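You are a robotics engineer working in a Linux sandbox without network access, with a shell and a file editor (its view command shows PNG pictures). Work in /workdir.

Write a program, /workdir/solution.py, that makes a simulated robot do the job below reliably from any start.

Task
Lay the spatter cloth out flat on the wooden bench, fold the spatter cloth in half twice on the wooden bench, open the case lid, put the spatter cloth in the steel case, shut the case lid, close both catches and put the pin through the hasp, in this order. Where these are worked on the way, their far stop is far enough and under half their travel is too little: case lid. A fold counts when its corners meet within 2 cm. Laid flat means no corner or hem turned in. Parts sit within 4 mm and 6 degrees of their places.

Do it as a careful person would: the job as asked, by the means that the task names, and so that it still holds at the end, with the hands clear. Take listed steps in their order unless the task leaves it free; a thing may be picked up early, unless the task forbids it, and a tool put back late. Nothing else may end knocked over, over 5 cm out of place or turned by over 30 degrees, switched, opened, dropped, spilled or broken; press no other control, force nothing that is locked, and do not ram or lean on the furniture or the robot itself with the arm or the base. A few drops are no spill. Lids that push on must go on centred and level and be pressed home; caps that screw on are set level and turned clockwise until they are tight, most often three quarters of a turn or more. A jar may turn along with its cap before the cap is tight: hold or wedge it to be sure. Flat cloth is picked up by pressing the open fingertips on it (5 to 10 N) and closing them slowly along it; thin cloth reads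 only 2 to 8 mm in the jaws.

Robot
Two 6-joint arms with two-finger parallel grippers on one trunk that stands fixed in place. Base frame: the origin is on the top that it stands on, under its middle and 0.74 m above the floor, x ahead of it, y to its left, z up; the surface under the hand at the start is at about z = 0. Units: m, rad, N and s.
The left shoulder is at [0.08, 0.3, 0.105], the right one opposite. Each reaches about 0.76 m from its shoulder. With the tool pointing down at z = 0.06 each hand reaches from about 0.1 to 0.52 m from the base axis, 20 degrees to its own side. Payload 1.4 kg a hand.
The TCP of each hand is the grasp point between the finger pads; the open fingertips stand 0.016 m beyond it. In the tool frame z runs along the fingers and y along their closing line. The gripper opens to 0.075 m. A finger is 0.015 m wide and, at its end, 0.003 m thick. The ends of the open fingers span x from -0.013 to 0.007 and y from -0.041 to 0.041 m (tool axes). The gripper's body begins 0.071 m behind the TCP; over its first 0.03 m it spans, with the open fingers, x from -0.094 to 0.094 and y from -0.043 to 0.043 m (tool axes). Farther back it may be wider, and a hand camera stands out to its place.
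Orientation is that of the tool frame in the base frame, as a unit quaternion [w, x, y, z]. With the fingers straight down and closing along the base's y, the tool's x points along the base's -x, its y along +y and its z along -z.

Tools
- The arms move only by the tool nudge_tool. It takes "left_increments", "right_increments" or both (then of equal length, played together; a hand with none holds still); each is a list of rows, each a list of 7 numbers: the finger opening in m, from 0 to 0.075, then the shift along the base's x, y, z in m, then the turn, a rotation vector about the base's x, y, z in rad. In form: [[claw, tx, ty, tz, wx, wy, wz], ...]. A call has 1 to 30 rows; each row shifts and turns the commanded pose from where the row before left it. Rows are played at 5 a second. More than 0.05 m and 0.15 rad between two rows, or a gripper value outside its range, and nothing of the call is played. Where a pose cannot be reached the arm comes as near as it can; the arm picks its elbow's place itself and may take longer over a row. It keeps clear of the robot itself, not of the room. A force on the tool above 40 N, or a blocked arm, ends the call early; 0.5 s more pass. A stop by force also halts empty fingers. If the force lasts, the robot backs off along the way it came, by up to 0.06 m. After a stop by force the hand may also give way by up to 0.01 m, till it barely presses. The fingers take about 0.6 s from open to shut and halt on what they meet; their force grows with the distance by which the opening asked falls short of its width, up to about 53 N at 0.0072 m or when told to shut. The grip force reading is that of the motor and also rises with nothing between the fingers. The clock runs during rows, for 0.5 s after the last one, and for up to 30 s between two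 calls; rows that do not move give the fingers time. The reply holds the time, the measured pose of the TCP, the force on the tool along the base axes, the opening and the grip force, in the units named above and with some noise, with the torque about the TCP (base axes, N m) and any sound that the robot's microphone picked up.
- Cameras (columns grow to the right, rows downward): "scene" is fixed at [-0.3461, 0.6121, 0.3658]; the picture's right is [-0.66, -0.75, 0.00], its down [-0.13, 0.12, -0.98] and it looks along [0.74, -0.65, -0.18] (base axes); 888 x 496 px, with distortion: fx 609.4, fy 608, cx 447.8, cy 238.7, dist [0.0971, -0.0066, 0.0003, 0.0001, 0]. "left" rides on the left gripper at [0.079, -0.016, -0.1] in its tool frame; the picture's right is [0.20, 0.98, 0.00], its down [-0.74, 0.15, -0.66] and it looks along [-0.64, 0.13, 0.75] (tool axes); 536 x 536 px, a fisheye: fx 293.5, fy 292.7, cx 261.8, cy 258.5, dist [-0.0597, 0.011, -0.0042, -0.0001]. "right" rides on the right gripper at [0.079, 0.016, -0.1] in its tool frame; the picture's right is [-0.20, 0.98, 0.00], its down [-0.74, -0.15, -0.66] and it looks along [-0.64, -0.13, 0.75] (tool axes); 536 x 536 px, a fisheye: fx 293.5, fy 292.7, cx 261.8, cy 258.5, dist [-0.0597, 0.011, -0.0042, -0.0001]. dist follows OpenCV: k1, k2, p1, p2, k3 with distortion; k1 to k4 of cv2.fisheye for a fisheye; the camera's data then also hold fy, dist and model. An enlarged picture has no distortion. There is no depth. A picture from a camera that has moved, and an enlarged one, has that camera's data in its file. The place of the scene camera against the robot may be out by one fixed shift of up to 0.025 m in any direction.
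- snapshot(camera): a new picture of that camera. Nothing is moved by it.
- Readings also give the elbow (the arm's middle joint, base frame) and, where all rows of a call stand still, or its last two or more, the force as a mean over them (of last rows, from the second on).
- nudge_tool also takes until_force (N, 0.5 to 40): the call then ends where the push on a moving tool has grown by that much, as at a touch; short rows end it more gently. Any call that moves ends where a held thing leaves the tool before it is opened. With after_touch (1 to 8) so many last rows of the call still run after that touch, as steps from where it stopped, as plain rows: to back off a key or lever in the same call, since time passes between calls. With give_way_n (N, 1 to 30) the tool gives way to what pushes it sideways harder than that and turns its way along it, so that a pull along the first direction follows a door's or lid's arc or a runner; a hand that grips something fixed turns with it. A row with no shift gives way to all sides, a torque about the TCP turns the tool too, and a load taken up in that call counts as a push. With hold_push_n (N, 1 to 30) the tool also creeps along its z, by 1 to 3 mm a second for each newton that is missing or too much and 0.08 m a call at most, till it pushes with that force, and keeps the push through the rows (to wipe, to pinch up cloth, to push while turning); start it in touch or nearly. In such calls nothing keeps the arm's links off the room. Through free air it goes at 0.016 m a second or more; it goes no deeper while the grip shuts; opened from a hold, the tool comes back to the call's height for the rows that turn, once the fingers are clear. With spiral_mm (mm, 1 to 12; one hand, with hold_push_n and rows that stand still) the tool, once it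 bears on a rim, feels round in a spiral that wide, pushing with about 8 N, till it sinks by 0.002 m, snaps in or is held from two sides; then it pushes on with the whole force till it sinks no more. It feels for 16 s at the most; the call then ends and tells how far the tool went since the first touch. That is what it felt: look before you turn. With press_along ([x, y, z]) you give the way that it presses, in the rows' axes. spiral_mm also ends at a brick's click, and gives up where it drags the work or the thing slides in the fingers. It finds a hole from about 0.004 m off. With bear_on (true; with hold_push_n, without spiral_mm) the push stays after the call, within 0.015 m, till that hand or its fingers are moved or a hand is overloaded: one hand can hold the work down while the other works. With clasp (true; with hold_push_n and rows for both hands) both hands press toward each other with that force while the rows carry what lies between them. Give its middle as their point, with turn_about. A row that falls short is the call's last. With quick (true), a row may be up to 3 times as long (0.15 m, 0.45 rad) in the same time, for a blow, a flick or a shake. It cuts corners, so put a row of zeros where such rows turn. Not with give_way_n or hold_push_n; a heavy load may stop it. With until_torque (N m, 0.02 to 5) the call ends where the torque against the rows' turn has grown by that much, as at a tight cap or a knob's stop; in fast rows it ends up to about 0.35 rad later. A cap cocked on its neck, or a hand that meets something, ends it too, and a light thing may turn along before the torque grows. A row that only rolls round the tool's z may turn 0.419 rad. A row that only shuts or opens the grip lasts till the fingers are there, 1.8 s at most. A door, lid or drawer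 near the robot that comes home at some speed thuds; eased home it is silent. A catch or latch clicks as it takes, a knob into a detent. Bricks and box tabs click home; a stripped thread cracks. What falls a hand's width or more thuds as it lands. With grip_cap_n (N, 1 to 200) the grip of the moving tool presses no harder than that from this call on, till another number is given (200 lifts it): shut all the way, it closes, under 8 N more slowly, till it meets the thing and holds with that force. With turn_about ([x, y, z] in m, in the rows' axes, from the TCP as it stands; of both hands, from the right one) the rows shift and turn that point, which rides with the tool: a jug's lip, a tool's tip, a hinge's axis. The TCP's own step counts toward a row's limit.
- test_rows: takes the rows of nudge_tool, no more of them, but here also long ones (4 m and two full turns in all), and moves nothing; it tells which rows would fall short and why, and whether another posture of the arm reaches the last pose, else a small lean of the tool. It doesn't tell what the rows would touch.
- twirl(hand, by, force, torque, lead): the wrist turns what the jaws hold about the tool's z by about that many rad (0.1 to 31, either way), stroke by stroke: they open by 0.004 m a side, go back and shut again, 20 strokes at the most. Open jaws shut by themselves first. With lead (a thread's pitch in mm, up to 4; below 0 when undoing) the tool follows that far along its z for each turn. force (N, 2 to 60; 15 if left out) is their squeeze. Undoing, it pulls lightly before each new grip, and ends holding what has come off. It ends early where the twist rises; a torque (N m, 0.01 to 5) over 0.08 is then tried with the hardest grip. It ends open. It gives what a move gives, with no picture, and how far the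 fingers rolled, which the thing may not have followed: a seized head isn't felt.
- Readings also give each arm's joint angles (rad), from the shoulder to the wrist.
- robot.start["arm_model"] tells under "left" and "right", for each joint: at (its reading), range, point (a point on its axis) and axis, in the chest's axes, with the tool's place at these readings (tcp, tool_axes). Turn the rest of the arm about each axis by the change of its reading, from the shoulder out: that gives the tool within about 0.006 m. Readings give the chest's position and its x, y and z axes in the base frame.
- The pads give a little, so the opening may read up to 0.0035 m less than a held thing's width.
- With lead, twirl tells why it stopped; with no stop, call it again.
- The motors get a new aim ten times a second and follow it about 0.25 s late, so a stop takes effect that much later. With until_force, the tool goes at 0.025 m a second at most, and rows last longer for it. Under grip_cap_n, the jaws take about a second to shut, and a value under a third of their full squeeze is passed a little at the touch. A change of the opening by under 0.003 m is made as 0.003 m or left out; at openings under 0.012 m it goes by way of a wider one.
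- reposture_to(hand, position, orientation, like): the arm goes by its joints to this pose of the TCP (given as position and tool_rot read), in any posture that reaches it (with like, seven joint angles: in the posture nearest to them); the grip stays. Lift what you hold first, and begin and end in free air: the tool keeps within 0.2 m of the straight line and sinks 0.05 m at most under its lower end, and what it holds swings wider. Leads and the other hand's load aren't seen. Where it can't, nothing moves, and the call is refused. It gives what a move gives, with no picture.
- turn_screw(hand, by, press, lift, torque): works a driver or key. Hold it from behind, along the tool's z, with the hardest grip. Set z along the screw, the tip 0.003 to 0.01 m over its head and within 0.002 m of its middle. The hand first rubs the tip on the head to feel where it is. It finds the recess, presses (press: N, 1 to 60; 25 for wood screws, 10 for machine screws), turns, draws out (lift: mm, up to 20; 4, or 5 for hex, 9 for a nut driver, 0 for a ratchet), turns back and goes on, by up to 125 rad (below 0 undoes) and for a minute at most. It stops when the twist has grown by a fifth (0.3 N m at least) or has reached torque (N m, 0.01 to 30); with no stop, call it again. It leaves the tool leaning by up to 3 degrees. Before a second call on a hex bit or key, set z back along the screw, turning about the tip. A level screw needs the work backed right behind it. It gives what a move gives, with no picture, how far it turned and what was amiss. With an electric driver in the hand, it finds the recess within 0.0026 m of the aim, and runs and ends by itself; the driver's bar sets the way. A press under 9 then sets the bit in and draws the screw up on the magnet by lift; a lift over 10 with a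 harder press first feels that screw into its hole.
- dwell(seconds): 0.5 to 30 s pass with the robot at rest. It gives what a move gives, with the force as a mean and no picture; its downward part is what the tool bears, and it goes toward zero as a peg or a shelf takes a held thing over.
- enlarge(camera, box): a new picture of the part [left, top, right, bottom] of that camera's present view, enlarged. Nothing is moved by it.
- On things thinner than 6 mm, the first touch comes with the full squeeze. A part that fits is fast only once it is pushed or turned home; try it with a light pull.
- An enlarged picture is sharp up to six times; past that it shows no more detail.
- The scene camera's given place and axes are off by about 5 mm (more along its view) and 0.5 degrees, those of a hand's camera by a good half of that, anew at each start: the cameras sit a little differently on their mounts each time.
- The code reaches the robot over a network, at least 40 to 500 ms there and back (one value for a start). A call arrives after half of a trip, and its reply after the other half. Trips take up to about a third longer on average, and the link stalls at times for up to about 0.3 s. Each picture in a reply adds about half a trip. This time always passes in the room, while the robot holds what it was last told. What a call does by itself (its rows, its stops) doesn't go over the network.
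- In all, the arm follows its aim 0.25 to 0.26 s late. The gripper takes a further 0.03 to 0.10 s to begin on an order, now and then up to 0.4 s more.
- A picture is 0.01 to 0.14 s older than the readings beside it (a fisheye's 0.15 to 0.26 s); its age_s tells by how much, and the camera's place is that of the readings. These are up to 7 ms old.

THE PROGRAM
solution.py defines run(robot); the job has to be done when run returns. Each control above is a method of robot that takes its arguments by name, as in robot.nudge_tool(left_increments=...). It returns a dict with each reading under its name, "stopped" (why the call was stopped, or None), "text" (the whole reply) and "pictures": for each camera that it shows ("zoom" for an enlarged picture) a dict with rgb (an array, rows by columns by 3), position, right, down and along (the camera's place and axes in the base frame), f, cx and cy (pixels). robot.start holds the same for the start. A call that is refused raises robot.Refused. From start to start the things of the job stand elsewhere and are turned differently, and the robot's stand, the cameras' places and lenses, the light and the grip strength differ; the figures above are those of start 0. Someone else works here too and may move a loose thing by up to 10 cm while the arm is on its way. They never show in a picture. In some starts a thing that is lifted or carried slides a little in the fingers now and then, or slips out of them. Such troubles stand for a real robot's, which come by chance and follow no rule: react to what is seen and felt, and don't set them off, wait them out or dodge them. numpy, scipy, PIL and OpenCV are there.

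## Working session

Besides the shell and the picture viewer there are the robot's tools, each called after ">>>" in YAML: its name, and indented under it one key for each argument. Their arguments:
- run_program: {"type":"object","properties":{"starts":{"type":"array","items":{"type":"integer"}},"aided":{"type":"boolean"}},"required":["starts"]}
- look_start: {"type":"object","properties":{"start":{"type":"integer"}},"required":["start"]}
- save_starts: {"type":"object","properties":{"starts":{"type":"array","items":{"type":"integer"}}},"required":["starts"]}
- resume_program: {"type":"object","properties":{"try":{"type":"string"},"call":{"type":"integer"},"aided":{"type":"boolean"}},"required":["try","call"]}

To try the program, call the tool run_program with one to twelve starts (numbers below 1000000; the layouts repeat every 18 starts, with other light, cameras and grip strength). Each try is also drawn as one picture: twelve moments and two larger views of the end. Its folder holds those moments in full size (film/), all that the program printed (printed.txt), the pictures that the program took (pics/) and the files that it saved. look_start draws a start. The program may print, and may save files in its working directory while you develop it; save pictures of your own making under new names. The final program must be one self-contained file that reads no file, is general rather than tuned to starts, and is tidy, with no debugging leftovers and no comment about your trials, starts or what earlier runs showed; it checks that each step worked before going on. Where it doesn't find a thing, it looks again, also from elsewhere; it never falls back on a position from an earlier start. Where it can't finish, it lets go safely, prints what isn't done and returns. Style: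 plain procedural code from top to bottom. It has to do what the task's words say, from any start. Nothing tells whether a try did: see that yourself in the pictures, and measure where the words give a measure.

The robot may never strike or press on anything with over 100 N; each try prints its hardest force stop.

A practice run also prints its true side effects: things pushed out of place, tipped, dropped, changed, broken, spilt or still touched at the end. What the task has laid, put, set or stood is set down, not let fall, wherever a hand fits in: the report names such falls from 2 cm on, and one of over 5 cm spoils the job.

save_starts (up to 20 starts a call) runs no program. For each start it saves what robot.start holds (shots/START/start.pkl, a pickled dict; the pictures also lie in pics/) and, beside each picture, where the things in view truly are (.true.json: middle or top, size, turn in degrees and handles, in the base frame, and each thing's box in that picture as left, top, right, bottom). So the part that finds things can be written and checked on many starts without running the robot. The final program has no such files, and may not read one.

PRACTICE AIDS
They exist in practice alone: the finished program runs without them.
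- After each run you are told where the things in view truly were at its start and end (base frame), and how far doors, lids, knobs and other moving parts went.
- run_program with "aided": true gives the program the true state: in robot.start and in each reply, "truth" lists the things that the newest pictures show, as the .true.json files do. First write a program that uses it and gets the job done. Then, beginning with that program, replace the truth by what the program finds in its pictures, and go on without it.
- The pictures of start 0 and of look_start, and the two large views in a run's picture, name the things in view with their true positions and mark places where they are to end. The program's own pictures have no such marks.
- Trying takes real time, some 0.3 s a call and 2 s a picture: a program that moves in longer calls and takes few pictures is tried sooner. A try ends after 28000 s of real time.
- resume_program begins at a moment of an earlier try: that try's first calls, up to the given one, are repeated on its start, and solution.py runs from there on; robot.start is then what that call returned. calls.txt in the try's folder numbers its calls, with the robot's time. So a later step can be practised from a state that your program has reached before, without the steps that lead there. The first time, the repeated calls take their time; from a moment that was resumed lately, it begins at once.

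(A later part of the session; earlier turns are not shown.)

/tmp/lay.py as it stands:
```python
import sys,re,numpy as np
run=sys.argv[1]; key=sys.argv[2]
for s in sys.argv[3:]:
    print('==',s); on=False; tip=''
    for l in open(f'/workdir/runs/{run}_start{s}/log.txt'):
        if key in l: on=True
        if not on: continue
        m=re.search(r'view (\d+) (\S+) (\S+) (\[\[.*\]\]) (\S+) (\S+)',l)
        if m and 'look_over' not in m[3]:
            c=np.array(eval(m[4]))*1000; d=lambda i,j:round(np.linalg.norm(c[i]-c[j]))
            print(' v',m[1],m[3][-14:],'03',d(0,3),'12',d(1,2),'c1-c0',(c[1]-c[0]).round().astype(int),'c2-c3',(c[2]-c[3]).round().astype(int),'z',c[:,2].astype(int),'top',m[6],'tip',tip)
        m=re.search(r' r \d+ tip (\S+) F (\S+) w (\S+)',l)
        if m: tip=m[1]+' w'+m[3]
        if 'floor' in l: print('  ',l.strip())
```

```bash
cd /workdir && FROM=2 python3 dev/v28.py 7 ridge2 32:12 32:4; python3 /tmp/lay.py 032 KIND 12 4 118 | cut -c1-170
```

```text
== 12
 v 37 n/ridge2/pinch 03 304 12 305 c1-c0 [-7  0  2] c2-c3 [ 9 -1  5] z [ 1  3 12  7] top 0.028 tip [-0.1825,-0.3294,0.0004] w0.075
 v 38 n/ridge2/pinch 03 290 12 292 c1-c0 [-10  -1   2] c2-c3 [ 3 -2  3] z [ 1  3 12  9] top 0.045 tip [-0.1846,-0.3296,0.0166] w0.0027
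 v 39 ft_clear/shots 03 293 12 295 c1-c0 [-9 -1  2] c2-c3 [ 2 -2  3] z [ 1  3 12  9] top 0.038 tip [-0.1786,-0.3298,0.0118] w0.0405
 v 40 close_on/shots 03 293 12 295 c1-c0 [-10  -1   2] c2-c3 [ 2 -2  3] z [ 1  3 12  9] top 0.038 tip [-0.1337,-0.3303,0.0043] w0.0454
 v 41 close_on/shots 03 262 12 269 c1-c0 [-11   3   2] c2-c3 [ 2 -3  2] z [ 1  3 10  8] top 0.043 tip [-0.131,-0.3298,0.0066] w0.0036
 v 42 ft_clear/shots 03 267 12 275 c1-c0 [-11   4   2] c2-c3 [ 1 -3  2] z [ 1  3 10  8] top 0.044 tip [-0.131,-0.3299,0.0066] w0.0396
 v 43 close_on/shots 03 267 12 275 c1-c0 [-11   4   2] c2-c3 [ 1 -3  2] z [ 1  3 10  8] top 0.044 tip [-0.0876,-0.329,0.0058] w0.0447
 v 44 close_on/shots 03 232 12 236 c1-c0 [-9 -1  2] c2-c3 [ 2 -4  2] z [ 1  3 10  8] top 0.053 tip [-0.0867,-0.3284,0.0065] w0.0036
 v 45 y_packet/shots 03 174 12 181 c1-c0 [-9  2  2] c2-c3 [ 2 -4  2] z [1 3 9 7] top 0.108 tip [-0.0864,-0.3275,0.0664] w0.0036
 v 46 et/drape/shots 03 31 12 49 c1-c0 [-11  11  -2] c2-c3 [ 8 -3 -4] z [35 33 36 40] top 0.194 tip [-0.0865,-0.2205,0.1554] w0.0036
 v 48 et/drape/shots 03 13 12 35 c1-c0 [-9 11  0] c2-c3 [ 7 -6  0] z [1 1 1 1] top 0.139 tip [-0.0826,-0.3029,0.0994] w0.0036
 v 49 et/drape/shots 03 6 12 20 c1-c0 [-5  1  4] c2-c3 [ 8 -6  0] z [3 7 1 1] top 0.047 tip [-0.0819,-0.4635,0.0167] w0.0036
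 v 50 et/drape/shots 03 5 12 21 c1-c0 [-5  2  4] c2-c3 [ 8 -7  0] z [3 7 1 1] top 0.037 tip [-0.0828,-0.4643,0.0156] w0.0217
 v 55 n/regrip/pinch 03 6 12 21 c1-c0 [-5  1  4] c2-c3 [ 8 -6  0] z [3 7 1 1] top 0.024 tip [-0.1039,-0.5002,0.0146] w0.042
 v 56 n/regrip/pinch 03 5 12 20 c1-c0 [-5 -1  5] c2-c3 [ 8 -6  0] z [3 8 1 1] top 0.027 tip [-0.1082,-0.4843,0.0172] w0
== 4
 v 43 n/ridge2/pinch 03 301 12 302 c1-c0 [-16 -13   2] c2-c3 [-34 -14  -8] z [ 1  3  2 10] top 0.019 tip [-0.1695,-0.3314,-0.0006] w0.0748
 v 44 n/ridge2/pinch 03 297 12 271 c1-c0 [-10 -26   2] c2-c3 [-41   1  -7] z [1 3 2 9] top 0.04 tip [-0.1739,-0.3325,0.0167] w0.0029
 v 45 ft_clear/shots 03 301 12 278 c1-c0 [-11 -26   2] c2-c3 [-41  -2  -7] z [1 3 2 9] top 0.033 tip [-0.1706,-0.3317,0.0122] w0.0401
 v 46 close_on/shots 03 301 12 279 c1-c0 [-11 -26   2] c2-c3 [-41  -3  -7] z [1 3 2 9] top 0.036 tip [-0.1262,-0.3334,0.0073] w0.0451
 v 47 close_on/shots 03 255 12 239 c1-c0 [-11 -26   2] c2-c3 [-37  -8  -8] z [1 3 1 9] top 0.049 tip [-0.1221,-0.3328,0.0076] w0.0042
 v 48 ft_clear/shots 03 261 12 244 c1-c0 [-10 -27   2] c2-c3 [-38  -8  -8] z [1 3 1 9] top 0.052 tip [-0.1226,-0.3329,0.0074] w0.0403
 v 49 close_on/shots 03 261 12 244 c1-c0 [-10 -27   2] c2-c3 [-38  -8  -8] z [1 3 1 9] top 0.052 tip [-0.0803,-0.3393,0.0068] w0.0454
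 v 50 close_on/shots 03 243 12 225 c1-c0 [-10 -23   3] c2-c3 [-34  -3  -7] z [1 4 2 9] top 0.056 tip [-0.0795,-0.3392,0.0051] w0.0042
 v 51 y_packet/shots 03 200 12 175 c1-c0 [-13 -33   2] c2-c3 [-34  -6  -8] z [ 1  3  2 10] top 0.097 tip [-0.0832,-0.3397,0.0632] w0.0042
 v 52 et/drape/shots 03 20 12 37 c1-c0 [-15   6  39] c2-c3 [-15  20   2] z [20 59 23 21] top 0.189 tip [-0.0887,-0.2214,0.1558] w0.0042
 v 54 et/drape/shots 03 36 12 13 c1-c0 [-19 -26  14] c2-c3 [-8  1  9] z [ 1 15 10  1] top 0.131 tip [-0.0873,-0.3041,0.0976] w0.0042
 v 55 et/drape/shots 03 8 12 36 c1-c0 [-14 -34   6] c2-c3 [-31  -5   2] z [1 7 3 1] top 0.044 tip [-0.0871,-0.4647,0.017] w0.0042
 v 56 et/drape/shots 03 8 12 35 c1-c0 [-14 -34   5] c2-c3 [-31  -6   2] z [1 6 3 1] top 0.042 tip [-0.0882,-0.4665,0.0151] w0.0216
 v 61 n/regrip/pinch 03 8 12 39 c1-c0 [-11 -38   4] c2-c3 [-31  -7   2] z [1 5 3 1] top 0.031 tip [-0.1263,-0.496,0.0119] w0.0342
 v 62 n/regrip/pinch 03 8 12 39 c1-c0 [-11 -38   4] c2-c3 [-31  -7   2] z [1 5 3 1] top 0.032 tip [-0.1329,-0.4932,0.0179] w0
== 118
 v 36 n/ridge2/pinch 03 302 12 292 c1-c0 [-19 -22   2] c2-c3 [  9 -10   1] z [1 3 2 1] top 0.028 tip [-0.1739,-0.3371,0.0024] w0.0745
 v 37 n/ridge2/pinch 03 287 12 266 c1-c0 [-11 -25   2] c2-c3 [ 3 -3  1] z [1 3 2 1] top 0.038 tip [-0.1759,-0.3402,0.0166] w0.0042
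 v 38 ft_clear/shots 03 291 12 271 c1-c0 [-11 -25   2] c2-c3 [ 3 -4  1] z [1 3 2 1] top 0.033 tip [-0.1709,-0.3373,0.012] w0.0402
 v 39 close_on/shots 03 291 12 272 c1-c0 [-11 -24   2] c2-c3 [ 3 -4  1] z [1 3 2 1] top 0.033 tip [-0.1101,-0.3312,0.0058] w0.0452
 v 40 close_on/shots 03 271 12 250 c1-c0 [-12 -24   2] c2-c3 [ 4 -1  1] z [1 3 3 2] top 0.039 tip [-0.1105,-0.3319,0.0059] w0.0029
 v 41 y_packet/shots 03 209 12 188 c1-c0 [-12 -22   2] c2-c3 [4 1 1] z [1 3 2 1] top 0.099 tip [-0.1116,-0.3328,0.0669] w0.0029
 v 42 et/drape/shots 03 43 12 33 c1-c0 [13  5 42] c2-c3 [ 7 -4  3] z [ 7 49 46 43] top 0.192 tip [-0.088,-0.2193,0.1562] w0.0029
 v 44 et/drape/shots 03 35 12 53 c1-c0 [15 -4  3] c2-c3 [  9 -21   0] z [1 4 1 1] top 0.135 tip [-0.0873,-0.2988,0.103] w0.0029
 v 45 et/drape/shots 03 20 12 26 c1-c0 [14 -3  7] c2-c3 [ 14 -15   0] z [1 8 1 1] top 0.046 tip [-0.0888,-0.4664,0.0172] w0.0029
 v 46 et/drape/shots 03 20 12 26 c1-c0 [14 -3  7] c2-c3 [ 14 -15   0] z [1 8 1 1] top 0.031 tip [-0.0866,-0.4738,0.0114] w0.0218
 v 50 n/regrip/pinch 03 20 12 26 c1-c0 [14 -3  7] c2-c3 [ 14 -15   0] z [1 8 1 1] top 0.022 tip [-0.0978,-0.4897,0.0088] w0.0343
 v 51 n/regrip/pinch 03 21 12 26 c1-c0 [14 -3  7] c2-c3 [ 14 -13   0] z [1 8 1 1] top 0.02 tip [-0.078,-0.4961,0.0201] w0
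```

View /workdir/dev/a.png

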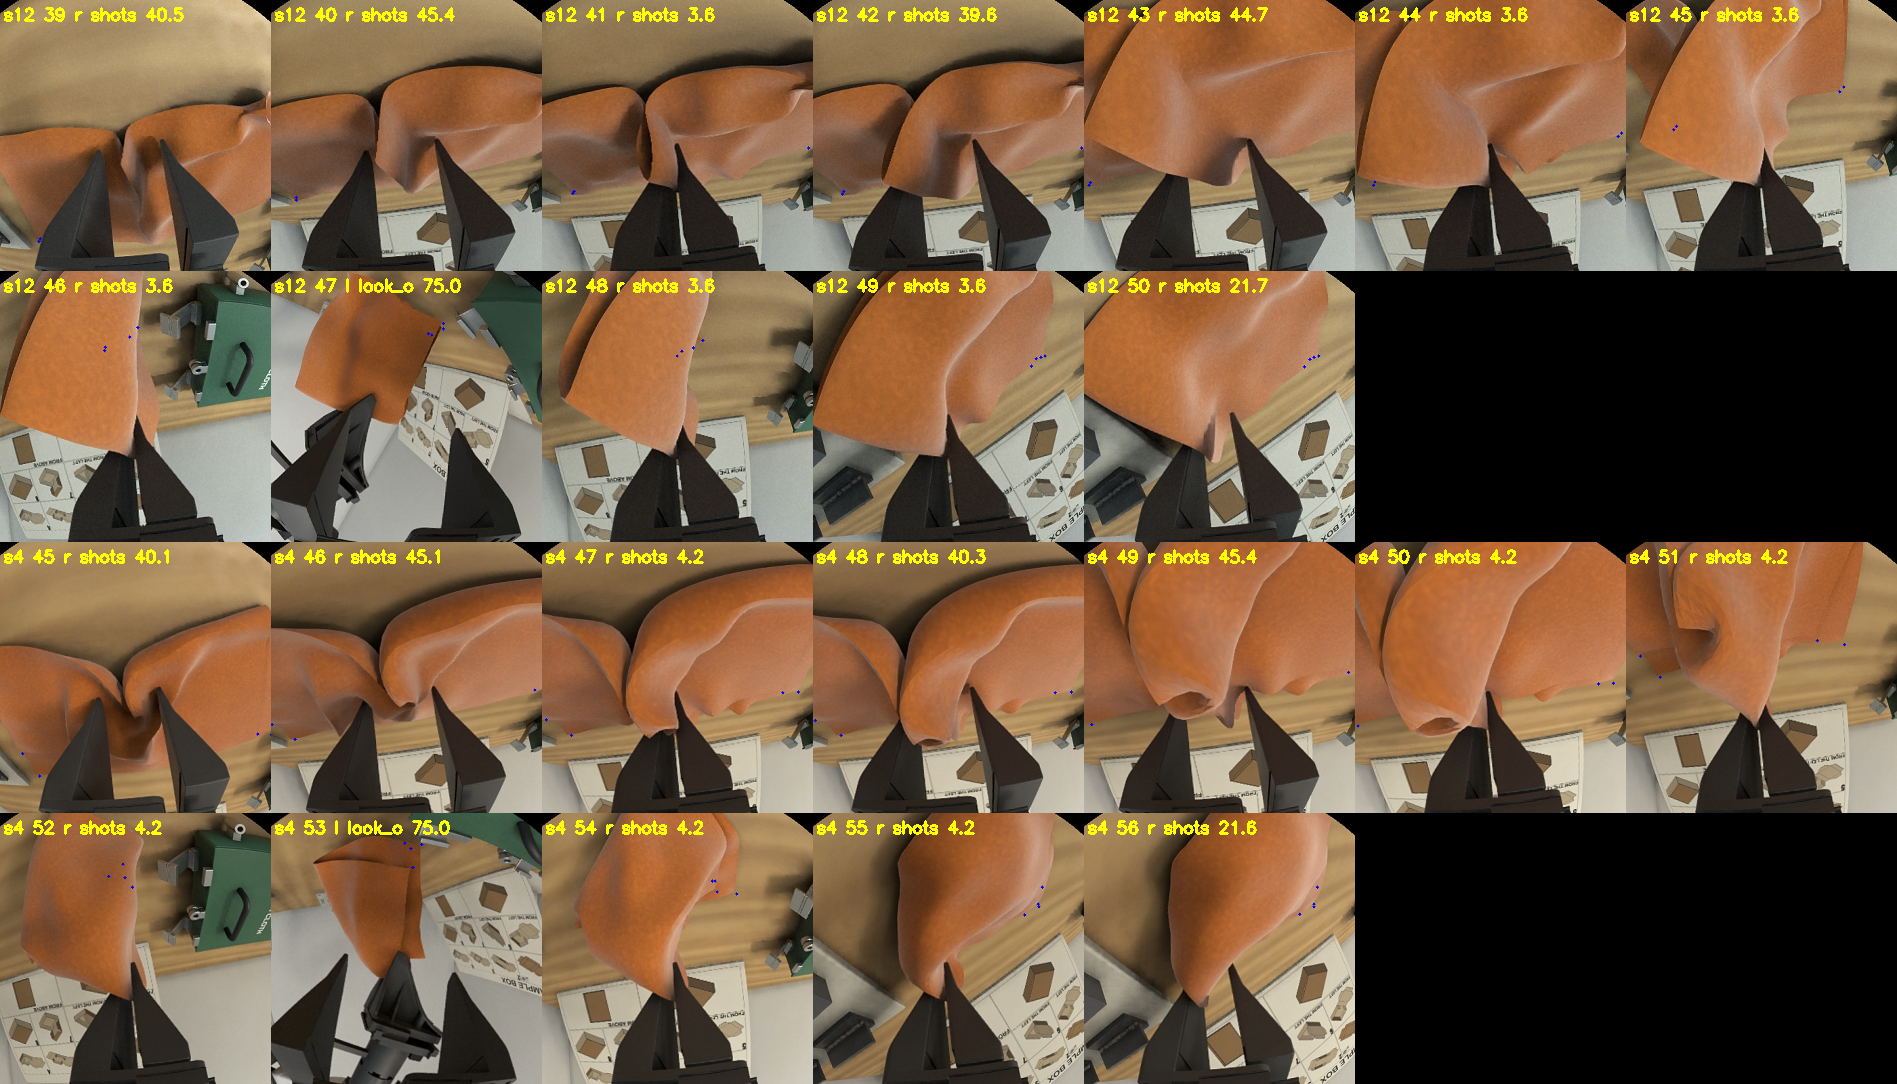

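```bash
cd /workdir && cat src/dev.py && ls runs/032_start0 | head -20 && sed -n 160,163p runs/032_start0/calls.txt | cut -c1-400
```

```text
import pickle, time, traceback, collections
LOG = []; TXT = []; D = SimpleNamespace(calls=0, t0=time.time(), truth={}, start=None, case0=None)
def fmt(x):
    if isinstance(x, (np.ndarray, list, tuple)):
        try: return str(np.round(np.array(x, float), 4).tolist()).replace(' ', '')
        except Exception: return str(x)
    return f'{x:.4g}' if isinstance(x, (float, np.floating)) else str(x)
def note(*a):
    TXT.append(f'[{D.calls} t={S.reply["clock"]:.0f} w={time.time()-D.t0:.0f}] ' + ' '.join(map(fmt, a)))
def keep_view(view):
    v = dict(view); v['png'] = cv2.imencode('.jpg', v.pop('rgb'), [cv2.IMWRITE_JPEG_QUALITY, 97, cv2.IMWRITE_JPEG_SAMPLING_FACTOR, cv2.IMWRITE_JPEG_SAMPLING_FACTOR_444])[1]; v['call'] = D.calls; v['truth'] = dict(D.truth); v['case'] = S.case
    v['where'] = [f.name for f in traceback.extract_stack()[-7:-2] if f.name[0] != '<']; v['errors'] = S.errors[view['hand']] if view.get('hand') in SIDE else None
    LOG.append(v)
    t = D.truth['spatter cloth']
    note('  view', len(LOG) - 1, view.get('hand'), '/'.join(v['where'][-3:]), in_bench(true_corners()).round(3), t['lies_open'], t['top_z'])
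BLANK = dict(now=-1, centre=[0, 0, 0], yaw=0, own_corners=np.zeros((4, 3)), lies_open=-1, top_z=-1)
def take_truth(r):
    for t in (r.get('truth') or [])[::-1]:
        if t['name'] == 'steel case':
            k = [k for k in t if k.startswith('top') and np.size(t[k]) == 3]
            if not k: continue
            t = dict(t, centre=t[k[0]])
        D.truth[t['name']] = {**BLANK, **t}
    if D.case0 is None and D.truth['steel case'] is not BLANK: D.case0 = np.array(D.truth['steel case']['centre']) * [1, 1, 0]
class Proxy:
    def __init__(self, robot):
        self.r = robot; self.start = robot.start; self.Refused = robot.Refused
        D.truth = {k: BLANK for k in ('spatter cloth', 'steel case', 'case lid', 'locking pin')}; take_truth(robot.start)
    def __getattr__(self, name):
        def call(**kw):
            if S.reply['clock'] > LIMIT and not getattr(D, 'over', 0): D.over = 1; raise RuntimeError('time')
            r = getattr(self.r, name)(**kw); D.calls += 1; take_truth(r)
            if 'left_position' in r:
                S.reply = r
                where = '/'.join(f.name for f in traceback.extract_stack()[-6:-1] if f.name not in ('play', 'follow', 'run', 'main', '<module>'))
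                extra = [l for l in r['text'].split('\n') if l and not l.startswith(('left', 'right', 'chest', 'clock'))]
                for h in SIDE:
                    if h + '_increments' in kw or kw.get('hand') == h or name == 'dwell':
                        note('   ', where, h[0], len(kw.get(h + '_increments', [])), 'tip', in_bench(tip_pose(h)[0]), 'F', r[h + '_force'], 'w', r[h + '_grip_width'], r[h + '_grip_force'], r['stopped'] or '', *extra)
            return r
        return call
def dump():
    pickle.dump(dict(views=LOG, state={k: v for k, v in vars(S).items() if k not in ('robot', 'reply', 'random')}, start=D.start, case0=D.case0), open('log.pkl', 'wb'))
    open('log.txt', 'w').write('\n'.join(TXT) + '\n')
def scene(tag=''):
    v = dict(S.robot.snapshot(camera='scene')['pictures']['scene']); keep_view(v)
main, LIMIT = run, 1250
def run(robot):
    robot = Proxy(robot)
    try: main(robot)
    except Exception:
        TXT.append(traceback.format_exc()); print(traceback.format_exc()[-200:])
    finally: dump()
def in_truth(p):
    return at_bench(*(np.array(p, float) - (0 if D.case0 is None else D.case0)).T)
def true_corners():
    return in_truth(D.truth['spatter cloth']['own_corners'])
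def state(tag):
    T=D.truth['spatter cloth']; c=in_bench(true_corners())
    note('STATE',tag,T['lies_open'],T['top_z'],c.round(3),'pairs mm',[round(1000*size(c[i]-c[j])) for i,j in ((0,1),(3,2),(0,3),(1,2),(0,2),(1,3))]); LOG[-1]['tag']=str(tag)
def truth_of(p):
    d=size((true_corners()-p)[:,:2]); return f'c{d.argmin()}:{1000*d.min():.0f}'
def dev_resume(robot, keep_case=False):
    import zlib, base64
    begin(robot)
    robot.start=dict(robot.start,pictures={h:robot.snapshot(camera=h)['pictures'][h] for h in SIDE})
    saved=pickle.loads(zlib.decompress(base64.b64decode(SAVED)))
    D.start=min(saved,key=lambda s:min(size(np.array(saved[s]['q'])-joints(h)).min() for h in SIDE))
    vars(S).update(saved[D.start]['state']); D.case0=saved[D.start]['case0']; S.lid_open=False
    if not keep_case: S.case=S.bench
    S.grip={h:(width(h) if width(h)>.01 else 0) for h in SIDE}; note('resumed',D.start,time.time()%10000)
def dev_start(robot):
    import zlib, base64
    begin(robot); saved=pickle.loads(zlib.decompress(base64.b64decode(SAVED)))
    far=lambda s:size(np.array(saved[s]['scene'])-robot.start['pictures']['scene']['position'])
    D.start=min(saved,key=far)
    if far(D.start)>1e-4: D.start=-1; find_case()
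    else:
        st=saved[D.start]['state']; S.errors=st['errors']; S.case=S.bench=st['bench']; D.case0=saved[D.start]['case0']
        for hand in SIDE: shift([hand], [-0.08, 0, 0.02]); park(hand)
    note('start',D.start); S.near={hand:near_edge(hand) for hand in SIDE}; clear_lane()
def true_box():
    c=true_corners()*[1,1,0]; return c[np.argsort((heading(c-c.mean(0))-S.bench[2]-np.pi/2)%(2*np.pi))]
calls.txt
film
film.png
log.pkl
log.txt
pics
printed.txt
solution.py
160 323.9 s nudge_tool
161 324.9 s nudge_tool
162 325.2 s snapshot
163 325.6 s snapshot
```

```bash
cd /workdir && cat src/c_move.py
```

```text
# ---------------------------------------------------------------- keeping clear

# The case's frame has x along the hinge and y from the catches to the hinge. The bench's frame is the case's as it
# is first found. In it, these bound the free bench:
LEAFLET_X, TRAY_X, TRAY_Y, FIXTURE_Y = 0.12, -0.025, -0.507, 0.2
PILE = 0.09  # what lies loose on the bench is no higher


def from_frame(frame, x, y, z):
    return np.stack(np.broadcast_arrays(x, y, z), -1) @ turn(2, frame[2]).T + [frame[0], frame[1], 0]


def to_frame(frame, points):
    return (np.asarray(points, float) - [frame[0], frame[1], 0]) @ turn(2, frame[2])


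def at_case(x, y, z=0.0):
    return from_frame(S.case, x, y, z)


def at_bench(x, y, z=0.0):
    return from_frame(S.bench, x, y, z)


def in_bench(points):
    return to_frame(S.bench, points)


def body(hand, q, grip, errors=None):
    """Centres and radii of spheres that cover the arm. The fingers come first and the upper arm last."""
    errors = S.errors[hand] if errors is None else errors
    half = grip / 2
    finger = ((0.002, 0.002, 0.012, 0.004), (-0.002, 0.003, 0, 0.008), (-0.008, 0.004, -0.015, 0.012),
              (-0.012, 0.007, -0.035, 0.016), (-0.006, 0.012, -0.058, 0.015), (-0.04, 0.008, -0.052, 0.02),
              (-0.08, 0.012, -0.06, 0.014))
    gripper = [[x, side * (half + y), z, r] for x, y, z, r in finger for side in (1, -1)]
    gripper += [[x, y, -0.083, 0.017] for x in (-0.078, -0.044, -0.012) for y in (-0.03, 0.03)]
    gripper += [[-0.07, 0, -0.105, 0.03], [-0.044, 0, -0.115, 0.034], [-0.044, 0, -0.15, 0.034],
                [0.03, -0.008 * SIDE[hand], -0.11, 0.01], [0.085, -0.016 * SIDE[hand], -0.104, 0.02]]
    parts = ([[0, 0, z, 0.038] for z in (0, 0.07, 0.14, 0.2)],
             [[0, 0, 0, 0.05]] + [[-0.06, 0, z, 0.035] for z in (0.05, 0.11, 0.17)],
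             [[-0.07, 0, 0, 0.044], [-0.03, 0, -0.04, 0.035], [0, 0, -0.074, 0.045]], gripper)
    centres = [origin[..., None, :] + np.array(part)[:, :3] @ np.swapaxes(R, -1, -2)
               for (origin, R), part in zip(links(hand, q + errors[:6]), parts)]
    radii = np.concatenate([np.array(part)[:, 3] for part in parts[::-1]])
    return np.concatenate(centres[::-1], -2) + errors[6:9], radii


def box_distance(points, low, high):
    gap = np.maximum(np.array(low) - points, points - np.array(high))
    return size(np.maximum(gap, 0)) + np.minimum(gap.max(-1), 0)


def own_clearance(hand, q, grip, other):
    """How far the arm keeps from the robot itself, beyond the room that the robot insists on."""
    centres, radii = body(hand, q, grip, np.zeros(9))
    own = size(centres[..., :-4, None, :] - centres[..., None, -4:-1, :]).min(-1) - radii[-1] - 0.012
    own[..., -4:] = 1
    centres, radii = centres[..., :-4, :], radii[:-4]
    gaps = [own, size(centres[..., :2]) - np.where(centres[..., 2] < 0.12, 0.062, 0.04)]
    gaps += [box_distance(centres, [0.025, y - 0.1, -1], [0.095, y + 0.1, 0.07]) - 0.017 for y in (-0.3, 0.3)]
    if other is not False:
        other = joints(OTHER[hand]) if other is True else other
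        theirs, their_radii = body(OTHER[hand], other, S.grip[OTHER[hand]], np.zeros(9))
        squares = (centres ** 2).sum(-1)[..., None] + (theirs ** 2).sum(-1)[..., None, :]
        apart = np.sqrt(abs(squares - 2 * centres @ np.swapaxes(theirs, -1, -2)))
        gaps.append((apart - their_radii).min(-1) - 0.015)
    return (np.min(gaps, 0) - radii).min(-1)


def case_boxes():
    """The ring, the catches, and the shut case with its handle or the walls and lid of the open one."""
    boxes = [([-0.14, -0.087], [-0.106, -0.063, 0.056]), ([-0.088, -0.14], [0.088, -0.106, 0.06])]
    boxes += [([x - 0.018, -0.168], [x + 0.018, -0.106, 0.042]) for x in (-0.07, 0.07)]
    if not S.lid_open:
        return boxes + [([-0.112, -0.115], [0.112, 0.12, 0.056]), ([-0.052, -0.072], [0.052, -0.058, 0.088])]
    boxes += [([x - 0.003, -0.115], [x + 0.003, 0.115, 0.05]) for x in (-0.109, 0.109)]
    boxes += [([-0.112, y], [0.112, 0.19, z]) for y, z in ((0.106, 0.09), (0.115, 0.16), (0.13, 0.29))]
    return boxes + [([-0.112, -0.115], [0.112, -0.106, 0.05])]


def clearance(hand, q, grip=OPEN, floor=0.0, case=True, other=True):
    """The arm's least distance from the room. The bench counts as `floor` high, and not for the fingers at 0."""
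    centres, radii = body(hand, q, grip)
    local, radii = in_bench(centres[..., :-4, :]), radii[:-4]
    bench = local[..., 2] - floor
    if floor == 0:
        bench[..., :8] = 1
    boxes = [([-1, -2], [TRAY_X, TRAY_Y, 0.012]), ([-1, -2], [TRAY_X, TRAY_Y - 0.02, 0.045]), ([-1, FIXTURE_Y], [1, 2, 0.075])]
    gaps = [bench, 0.866 * (LEAFLET_X - local[..., 0]) + 0.5 * local[..., 2]]
    gaps += [box_distance(local, [*low, -1], high) for low, high in boxes]
    if case:
        local = to_frame(S.case, centres[..., :-4, :])
        gaps += [box_distance(local, [*low, -1], high) for low, high in case_boxes()]
    return np.nan_to_num(np.minimum((np.min(gaps, 0) - radii).min(-1), own_clearance(hand, q, grip, other)), nan=-1.0)


# ---------------------------------------------------------------- moving

def joints(hand):
    return read_joints(S.reply, hand)


def tip_pose(hand):
    p, R = true_tool(hand, joints(hand), S.errors[hand])
    return p + R @ TIP, R


def joints_at(hand, tip, R):
    return readings_for(hand, tip - R @ TIP, R)


def width(hand):
    return S.reply[hand + "_grip_width"]


def angle_between(A, B):
    return np.arccos(np.clip(((A * B).sum((-1, -2)) - 1) / 2, -1, 1))


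def hand_axes(yaw, lean=0.0):
    """Fingers down and closing across the heading `yaw`, their tips leaning forward along it."""
    return turn(2, yaw) @ turn(1, -np.asarray(lean)) @ DOWN


def play(rows, **options):
    """Send rows to the hands. Returns why they were stopped, if they were."""
    for first in range(0, max(map(len, rows.values())), 30):
        part = {hand: np.array(r[first:first + 30], float) for hand, r in rows.items()}
        S.reply = S.robot.nudge_tool(**{hand + "_increments": r.tolist() for hand, r in part.items()}, **options)
        S.grip.update({hand: r[-1, 0] for hand, r in part.items()})
        if S.reply["stopped"]:
            return S.reply["stopped"]
    return None


def follow(paths, step=0.035, grip=None, **options):
    """Run the hands together along finely spaced paths of joint readings, at most `step` a row."""
    poses = {hand: forward(hand, path) for hand, path in paths.items()}
    if any(np.isnan(p).any() for p, _ in poses.values()):
        raise Failed("a place is out of reach")
    effort = np.max([np.maximum(size(np.diff(p, axis=0)) / step, angle_between(R[1:], R[:-1]) / 0.135)
                     for p, R in poses.values()], 0)
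    effort = np.r_[0, np.cumsum(effort + 1e-6)]
    marks = np.linspace(0, effort[-1], int(effort[-1]) + 2)
    rows = {}
    for hand, path in paths.items():
        p, R = forward(hand, np.stack([np.interp(marks, effort, joint) for joint in np.transpose(path)], -1))
        turns = Rotation.from_matrix(R[1:] @ R[:-1].transpose(0, 2, 1)).as_rotvec()
        rows[hand] = np.c_[np.full(len(turns), S.grip[hand] if grip is None else grip), np.diff(p, axis=0), turns]
    return play(rows, **options)


def through(waypoints, pieces=12):
    """A finely spaced path through joint waypoints."""
    return np.concatenate([np.linspace(a, b, pieces, axis=-2) for a, b in zip(waypoints, waypoints[1:])], -2)


def line(hand, tip, R=None):
    """The joint path on which the fingertips go straight to a place."""
    start, R0 = tip_pose(hand)
    share = np.linspace(0, 1, 25)[:, None]
    turning = np.zeros(3) if R is None else Rotation.from_matrix(R @ R0.T).as_rotvec()
    return joints_at(hand, start + share * (tip - start), spin(share * turning) @ R0)


def go(hand, tip, R=None, **options):
    return follow({hand: line(hand, tip, R)}, **options)


def shift(hands, by, step=0.03, **options):
    """Move the hands by a vector without turning them."""
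    count = int(size(np.array(by, float)) / step) + 1
    return play({hand: [[S.grip[hand], *np.divide(by, count), 0, 0, 0]] * count for hand in hands}, **options)


def settle(aims, within=0.0012):
    """Take out what the soft joints leave between the fingertips and their aims."""
    for gain in (1, 0.8, 0.6, 0.5):
        misses = {hand: aim - tip_pose(hand)[0] for hand, aim in aims.items()}
        rows = {hand: [[S.grip[hand], *miss * min(gain, 0.03 / size(miss)), 0, 0, 0]]
                for hand, miss in misses.items() if size(miss) > within}
        if not rows or play(rows):
            return


def fingers(hands, openings, **options):
    return play({hand: [[opening, 0, 0, 0, 0, 0, 0] for opening in openings] for hand in hands}, **options)


def travel(hand, goal, grip=None, floor=PILE):
    """Take the arm through free air to the joint readings `goal`, round what is in the way."""
    start = joints(hand)
    spread = np.linspace(0, 0.7, 240)[:, None] * [1, 1, 1, 1, 0.5, 0.3]
    vias = np.clip((start + goal) / 2 + spread * S.random.normal(size=spread.shape), JOINT_LOW + 0.06, JOINT_HIGH - 0.06)
    paths = through([start + 0 * vias, vias, goal + 0 * vias], 9)
    tight = np.maximum(0.03 - clearance(hand, paths, floor=floor), 0) + 0.3 * np.maximum(0.05 - joint_room(paths), 0)
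    via = vias[np.argmin(size(vias - start) + size(vias - goal) + 1000 * (tight ** 2).sum(1) + 10 * tight.sum(1))]
    if follow({hand: through([start, via, goal], 20)}, step=0.045, grip=grip):
        raise Failed(f"the {hand} arm met something on its way")
    return size(forward(hand, joints(hand))[0] - forward(hand, goal)[0]) < 0.03


def park(hand):
    """Fold the arm back over its own base."""
    travel(hand, np.array([0.1 * SIDE[hand], -0.5, 1.95, 1.2, 0, 0]), grip=OPEN)


# ---------------------------------------------------------------- looking

def arms_in_sight(hand, q):
    """The spheres that can hide something from this hand's camera: its own arm above the wrist, and the other arm."""
    (own, own_radii), (theirs, their_radii) = body(hand, q, OPEN), body(OTHER[hand], joints(OTHER[hand]), OPEN)
    fixed = np.r_[theirs, [arm_base(h) - 0.05 * UP for h in SIDE]]
    fixed = np.broadcast_to(fixed, own.shape[:-2] + fixed.shape)
    return np.concatenate([own[..., -8:, :], fixed], -2), np.r_[own_radii[-8:], their_radii, 0.05, 0.05] + 0.008


def look(hand, box=None):
    """A picture from a hand's camera, with the camera's true place."""
    if box is None:
        view = S.robot.snapshot(camera=hand)["pictures"][hand]
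    else:
        view = S.robot.enlarge(camera=hand, box=[int(b) for b in box])["pictures"]["zoom"]
    view = dict(view, hand=hand, q=joints(hand), grip=width(hand), arms=arms_in_sight(hand, joints(hand)))
    view["eye"], view["axes"] = true_camera(hand, view["q"], S.errors[hand])
    keep_view(view)  # dev
    return view


def viewpoints(hand, target, near, far, count=6000, slants=(0, 1)):
    """Reachable joint readings from which the camera sees the target above the fingers."""
    slant, bearing, roll, distance = S.random.uniform([slants[0], 0, 0, near], [slants[1], 7, 7, far], (count, 4)).T
    camera = turn(2, bearing) @ turn(1, np.pi - slant) @ turn(2, roll)
    eye = target - camera[..., 2] * distance[:, None]
    eye0, axes0 = true_camera(hand, joints(hand), S.errors[hand])
    p0, R0 = true_tool(hand, joints(hand), S.errors[hand])
    R = camera @ turn(0, -0.48) @ axes0.T @ R0
    q = readings_for(hand, eye + R @ (R0.T @ (p0 - eye0)), R)
    good = joint_room(q) > 0.1
    good[good] = clearance(hand, q[good], floor=PILE) > 0.025
    return q[good]


def behind_arms(eye, directions, centres, radii):
    centres = centres - eye[..., None, :]
    grazing = np.sqrt(np.maximum((centres ** 2).sum(-1) - radii ** 2, 0))
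    return (directions @ np.swapaxes(centres, -1, -2) > grazing[..., None, :]).any(-1)


def shows(hand, q, spots):
    """Which spots the camera has in clear sight at joint readings q, and the way from it to each."""
    eye, axes = true_camera(hand, q, S.errors[hand])
    lens = S.robot.start["pictures"][hand]
    ways = spots - eye[..., None, :]
    u, v = np.moveaxis(to_pixels(lens, ways @ axes) - [lens["cx"], lens["cy"]], -1, 0)
    clear = (np.hypot(u, v) < 245) & (v < 0.6 * np.maximum(0, abs(u) - 100) - 55)
    return clear & ~behind_arms(eye, unit(ways), *arms_in_sight(hand, q)), ways


def look_over(hand, spots, views=(), distance=0.35, from_side=False):
    """Take the picture that adds most to what the views so far show of these spots."""
    spots = np.reshape(spots, (-1, 3))
    q = viewpoints(hand, spots.mean(0), 0.6 * distance, 1.5 * distance, 8000, (1.2, 1.7) if from_side else (0, 1))
    if len(q) == 0:
        raise Failed("there is no view of a place")
    clear, ways = shows(hand, q, spots)
    worth = clear * abs(from_side - unit(ways)[..., 2] ** 2) * np.minimum(distance / size(ways), 1)
    for view in views:
        seen, old_ways = shows(view["hand"], view["q"], spots)
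        worth *= np.where(seen, 0.4 * np.minimum(size(unit(ways) - unit(old_ways)) / 0.45, 1), 1)
    travel(hand, q[np.argmax(worth.sum(1) / (1 + 0.04 * size(q - joints(hand))))], grip=OPEN)
    return look(hand)


def square(middle, side, count=5):
    """A level grid of spots about a point."""
    steps = np.linspace(-side / 2, side / 2, count)
    return middle + np.array([[x, y, 0] for x in steps for y in steps])


def rough_case(view):
    """The place (x, y, yaw) of the shut case, if this view shows most of it."""
    mask = case_mask(view)
    if mask is None:
        return None
    points = on_plane(view, outline(mask), CASE_TOP)[:, :2]
    middle, sides, angle = cv2.minAreaRect(points.astype(np.float32) * 1000)
    if min(sides) < 150 or max(sides) > 330:
        return None
    yaws = np.radians(angle) + np.arange(4) * np.pi / 2
    lid = np.stack(np.meshgrid(np.linspace(-0.05, 0.05, 20), np.linspace(-0.09, -0.04, 20), [0.075]), -1)[:, :, 0]
    dark = view["rgb"][..., 1] < 0.6 * np.median(view["rgb"][mask][:, 1])
    handle = [sample(view, dark, lid @ turn(2, yaw).T + np.r_[middle, 0] / 1000).mean() + np.cos(yaw) for yaw in yaws]
    return np.r_[np.array(middle) / 1000, (yaws[np.argmax(handle)] + np.pi) % (2 * np.pi) - np.pi]


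def find_case():
    """Find the case, and from views all round it what the readings of each arm are out by."""
    rest = {hand: joints(hand) for hand in SIDE}
    for hand in SIDE:
        shift([hand], [-0.08, 0, 0.02])
        park(hand)
    for hand, y in (("left", 0.1), ("right", -0.1), ("left", 0.3), ("right", -0.3)):
        case = rough_case(look_over(hand, square([0.35, y, 0], 0.3)))
        if case is not None:
            break
        park(hand)
    else:
        raise Failed("the case was not found")
    S.case, S.bench, views = case, case, []
    for _ in range(2):
        for hand in ("left", "right"):
            park(OTHER[hand])
            q = viewpoints(hand, at_case(0, 0, CASE_TOP), 0.2, 0.45, 12000)
            chosen = [q[0]]
            while len(chosen) < 10:
                chosen.append(q[np.argmax(size((q[:, None] - chosen) * [2, 1.5, 1.5, 1.5, 1, 0.7]).min(1))])
            while chosen:
                travel(hand, chosen.pop(np.argmin(size(chosen - joints(hand)))))
                views.append(look(hand))
        S.case, S.errors, left_over = fit_errors(views, S.case, rest)
        note("case", S.case, "left over", np.percentile(left_over, [50, 80, 100]) * 293, len(left_over))  # dev
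        if np.percentile(left_over, 80) < 0.008:
            S.bench = S.case
            return
    raise Failed("the views of the case do not agree")


def locate_case(hand):
    """Look where the case now stands. True if its outline is that of the shut case."""
    park(OTHER[hand])
    views, rim = [], at_case(*np.meshgrid(*[np.linspace(-CASE_HALF, CASE_HALF, 3)] * 2), CASE_TOP / 2)
    for count in range(1, 5):
        views.append(look_over(hand, rim, views, 0.3))
        lines = [(view["eye"], case_outline(view) @ view["axes"].T) for view in views]
        if count == 1 or sum(len(line) for _, line in lines) < 120:
            continue
        case = S.case
        for scale in (0.04, 0.01, 0.003):
            fit = least_squares(outline_misses, case, x_scale=[0.02, 0.02, 0.05], loss="cauchy", f_scale=scale, args=(lines,))
            case = fit.x
        note("locate", case - S.case, np.percentile(abs(fit.fun), [50, 70, 90]), len(fit.fun), D.truth["steel case"]["centre"], D.truth["steel case"]["yaw"])  # dev
        if np.percentile(abs(fit.fun), 70) < 0.008:
            S.case = case
            return True
    return False


def begin(robot):
    S.robot, S.reply = robot, robot.start
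    S.grip = {hand: OPEN for hand in SIDE}
    S.errors = {hand: 0 * ERROR_SPREAD for hand in SIDE}
    S.random = np.random.default_rng(0)
    S.case = S.bench = np.array([0.36, 0.1, 0.0])
    S.lid_open, S.held, S.pin = False, {}, None
```

```bash
cd /workdir && for d in runs/028_* runs/031_* runs/032_*; do n=$(grep -c "pinched right" $d/log.txt); k=$(grep "left the tool" $d/log.txt | grep -E " r [0-9]+ tip" | awk '{print $4 ":" $(NF-0)}' | wc -l); echo -n "${d#runs/} $k/$n; "; done; echo; grep -h "left the tool" runs/028_*/log.txt runs/031_*/log.txt runs/032_*/log.txt | sed -E 's/^\[[^]]*\] +//' | cut -c1-150 | head -40
```

```text
028_start108 1/5; 028_start109 4/4; 028_start110 2/5; 028_start111 0/7; 028_start112 2/4; 028_start115 0/4; 028_start116 0/3; 028_start117 1/9; 028_start118 0/7; 028_start120 2/8; 028_start121 2/9; 028_start125 0/0; 031_start108 1/4; 031_start109 0/2; 031_start110 0/1; 031_start111 0/1; 031_start112 1/4; 031_start115 0/4; 031_start116 1/4; 031_start117 0/2; 031_start118 0/4; 031_start120 0/1; 031_start121 0/2; 031_start125 0/0; 032_start0 3/4; 032_start10 1/4; 032_start108 0/3; 032_start112 0/3; 032_start115 0/1; 032_start116 0/1; 032_start118 1/4; 032_start12 0/4; 032_start17 0/4; 032_start4 2/4; 032_start7 1/2; 032_start8 1/1; 
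take_edge/pinch/ease/shift r 1 tip [-0.0382,-0.3413,0.0112] F [0.1,-0.3,0.0] w 0.0009 0 stopped in row 1 (right hand): the held thing left the tool; t
fold_twice/take_hem/take_corners/pinch l 13 tip [-0.1461,-0.2035,0.0018] F [0.9,-0.6,0.9] w 0.0073 0.1 stopped in row 10 (left hand): the held thing l
fold_twice/take_hem/take_corners/pinch r 13 tip [-0.1346,-0.4677,0.0036] F [-0.9,1.0,-0.6] w 0.0066 0.3 stopped in row 10 (left hand): the held thing 
stow/take_edge/pinch r 15 tip [0.0041,-0.3118,0.0032] F [0.9,0.7,0.4] w 0.0033 0.8 stopped in row 13 (right hand): the held thing left the tool; the c
pin_the_hasp/lay_pin/settle r 1 tip [-0.0881,-0.2816,0.0211] F [0.3,-0.4,0.6] w 0 44.2 stopped in row 1 (right hand): the held thing left the tool; th
pin_the_hasp/insert_pin/travel r 30 tip [-0.0748,-0.3922,0.0974] F [1.1,-0.4,0.6] w 0 46.4 stopped in row 4 (right hand): the held thing left the tool
lay_flat/take_near_corners/take_corners/pinch l 13 tip [-0.0169,-0.1806,0.0009] F [-0.1,-1.1,0.2] w 0.0046 1.8 stopped in row 11 (left hand): the held
lay_flat/take_near_corners/take_corners/pinch r 13 tip [-0.0312,-0.4431,0.0033] F [-0.9,0.4,0.1] w 0.0037 0.5 stopped in row 11 (left hand): the held 
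lay_flat/take_near_corners/take_corners/pinch l 13 tip [-0.1265,-0.1959,0.0002] F [0.4,-0.9,0.0] w 0.0064 0.6 stopped in row 10 (left hand): the held 
lay_flat/take_near_corners/take_corners/pinch r 13 tip [-0.1319,-0.4547,0.0029] F [-0.4,0.3,1.8] w 0.0076 2.1 stopped in row 10 (left hand): the held 
lay_flat/take_near_corners/take_corners/pinch l 13 tip [-0.2679,-0.1913,0.0039] F [0.5,0.2,0.5] w 0.023 0 stopped in row 6 (right hand): the held thin
lay_flat/take_near_corners/take_corners/pinch r 13 tip [-0.2379,-0.4496,0.0062] F [0.1,-0.6,0.6] w 0.0226 0 stopped in row 6 (right hand): the held th
lay_flat/take_near_corners/take_corners/pinch l 6 tip [-0.2683,-0.1924,0.004] F [0.6,-0.2,-0.7] w 0.0049 0.3 stopped in row 4 (right hand): the held t
lay_flat/take_near_corners/take_corners/pinch r 6 tip [-0.2359,-0.4426,0.0092] F [-0.4,0.4,-0.3] w 0.0034 0.2 stopped in row 4 (right hand): the held 
lay_flat/take_near_corners/take_corners/pinch l 13 tip [-0.1709,-0.3263,0.0105] F [-0.1,-1.8,1.0] w 0.0111 0.4 stopped in row 9 (right hand): the held
lay_flat/take_near_corners/take_corners/pinch r 13 tip [-0.183,-0.4418,0.002] F [-0.4,-1.1,-0.5] w 0.0115 0.1 stopped in row 9 (right hand): the held 
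lay_flat/take_near_corners/take_corners/pinch l 13 tip [-0.0769,-0.246,0.0125] F [0.3,-0.6,0.6] w 0.0078 0.1 stopped in row 10 (left hand): the held t
lay_flat/take_near_corners/take_corners/pinch r 13 tip [-0.2072,-0.4631,-0.0017] F [1.0,0.3,0.2] w 0.0078 0.1 stopped in row 10 (left hand): the held 
lay_flat/take_near_corners/take_corners/pinch l 13 tip [-0.2355,-0.2085,0.0063] F [1.0,-0.3,0.6] w 0.0036 1 stopped in row 11 (right hand): the held t
lay_flat/take_near_corners/take_corners/pinch r 13 tip [-0.249,-0.4672,-0.0004] F [1.1,0.3,1.2] w 0.0039 10.1 stopped in row 11 (right hand): the held
lay_flat/take_near_corners/take_corners/pinch l 13 tip [-0.1484,-0.214,0.0046] F [0.3,-1.7,0.3] w 0.0086 0.4 stopped in row 10 (left hand): the held t
lay_flat/take_near_corners/take_corners/pinch r 13 tip [-0.1689,-0.4265,0.0031] F [-0.1,0.1,0.5] w 0.009 0.1 stopped in row 10 (left hand): the held t
lay_flat/take_near_corners/take_corners/pinch l 13 tip [-0.1257,-0.2415,0.0046] F [-0.2,1.8,1.0] w 0.0158 4.8 stopped in row 8 (left hand): the held t
lay_flat/take_near_corners/take_corners/pinch r 13 tip [-0.038,-0.4807,0.0048] F [-0.5,-0.5,-0.4] w 0.0162 0.1 stopped in row 8 (left hand): the held 
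ridge2/pinch r 19 tip [-0.1411,-0.3325,0.0035] F [0.0,-0.7,0.8] w 0.0229 0.2 stopped in row 12 (right hand): the held thing left the tool; the command
ridge2/pinch r 13 tip [-0.1345,-0.3302,0.0051] F [1.0,0.5,0.9] w 0.0078 0.7 stopped in row 10 (right hand): the held thing left the tool; the commande
ridge2/pinch r 19 tip [-0.0992,-0.333,0.0015] F [0.5,-0.6,0.1] w 0.0143 0.2 stopped in row 14 (right hand): the held thing left the tool; the commande
ridge1/pinch l 16 tip [-0.0752,-0.1991,0.0009] F [0.2,-0.9,0.3] w 0.0114 0 stopped in row 12 (right hand): the held thing left the tool; the commanded
ridge1/pinch r 16 tip [-0.0588,-0.4645,0.0032] F [-0.4,0.1,0.2] w 0.0114 0 stopped in row 12 (right hand): the held thing left the tool; the commanded
ridge2/pinch r 19 tip [-0.1271,-0.3258,0.002] F [-0.3,-0.8,0.4] w 0.0192 0.5 stopped in row 13 (right hand): the held thing left the tool; the command
regrip/pinch r 9 tip [-0.052,-0.4819,0.0101] F [0.2,-0.4,-0.3] w 0.0067 0.5 stopped in row 6 (right hand): the held thing left the tool; the commanded
ridge1/pinch l 16 tip [-0.1277,-0.2009,0.003] F [0.8,-0.6,0.3] w 0.0064 0 stopped in row 13 (left hand): the held thing left the tool; the commanded p
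ridge1/pinch r 16 tip [-0.1163,-0.4632,0.0013] F [-0.7,-0.3,0.6] w 0.0074 0.1 stopped in row 13 (left hand): the held thing left the tool; the command
ridge2/pinch r 19 tip [-0.176,-0.3405,0.0027] F [-0.4,0.4,-0.1] w 0.0146 1.4 stopped in row 14 (right hand): the held thing left the tool; the command
ridge1/pinch l 16 tip [-0.1219,-0.198,0.0019] F [0.1,-0.2,0.0] w 0.0145 22.6 stopped in row 12 (right hand): the held thing left the tool; the command
ridge1/pinch r 16 tip [-0.1259,-0.4598,0.0002] F [-0.9,0.0,-0.1] w 0.0107 0.2 stopped in row 12 (right hand): the held thing left the tool; the comman
ridge2/pinch r 19 tip [-0.1711,-0.332,0.0006] F [0.7,0.1,1.2] w 0.0101 2 stopped in row 15 (right hand): the held thing left the tool; the commanded p
ridge1/pinch l 13 tip [-0.1174,-0.2076,0.0014] F [0.7,-2.2,2.4] w 0.0082 0.2 stopped in row 10 (left hand): the held thing left the tool; the commande
ridge1/pinch r 13 tip [-0.1291,-0.464,0.0016] F [0.2,0.7,0.7] w 0.007 0.1 stopped in row 10 (left hand): the held thing left the tool; the commanded p
lay_flat/take_near_corners/take_corners/pinch l 13 tip [-0.0492,-0.3049,0.01] F [0.3,-0.9,0.9] w 0.0076 0.9 stopped in row 10 (left hand): the held th
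```

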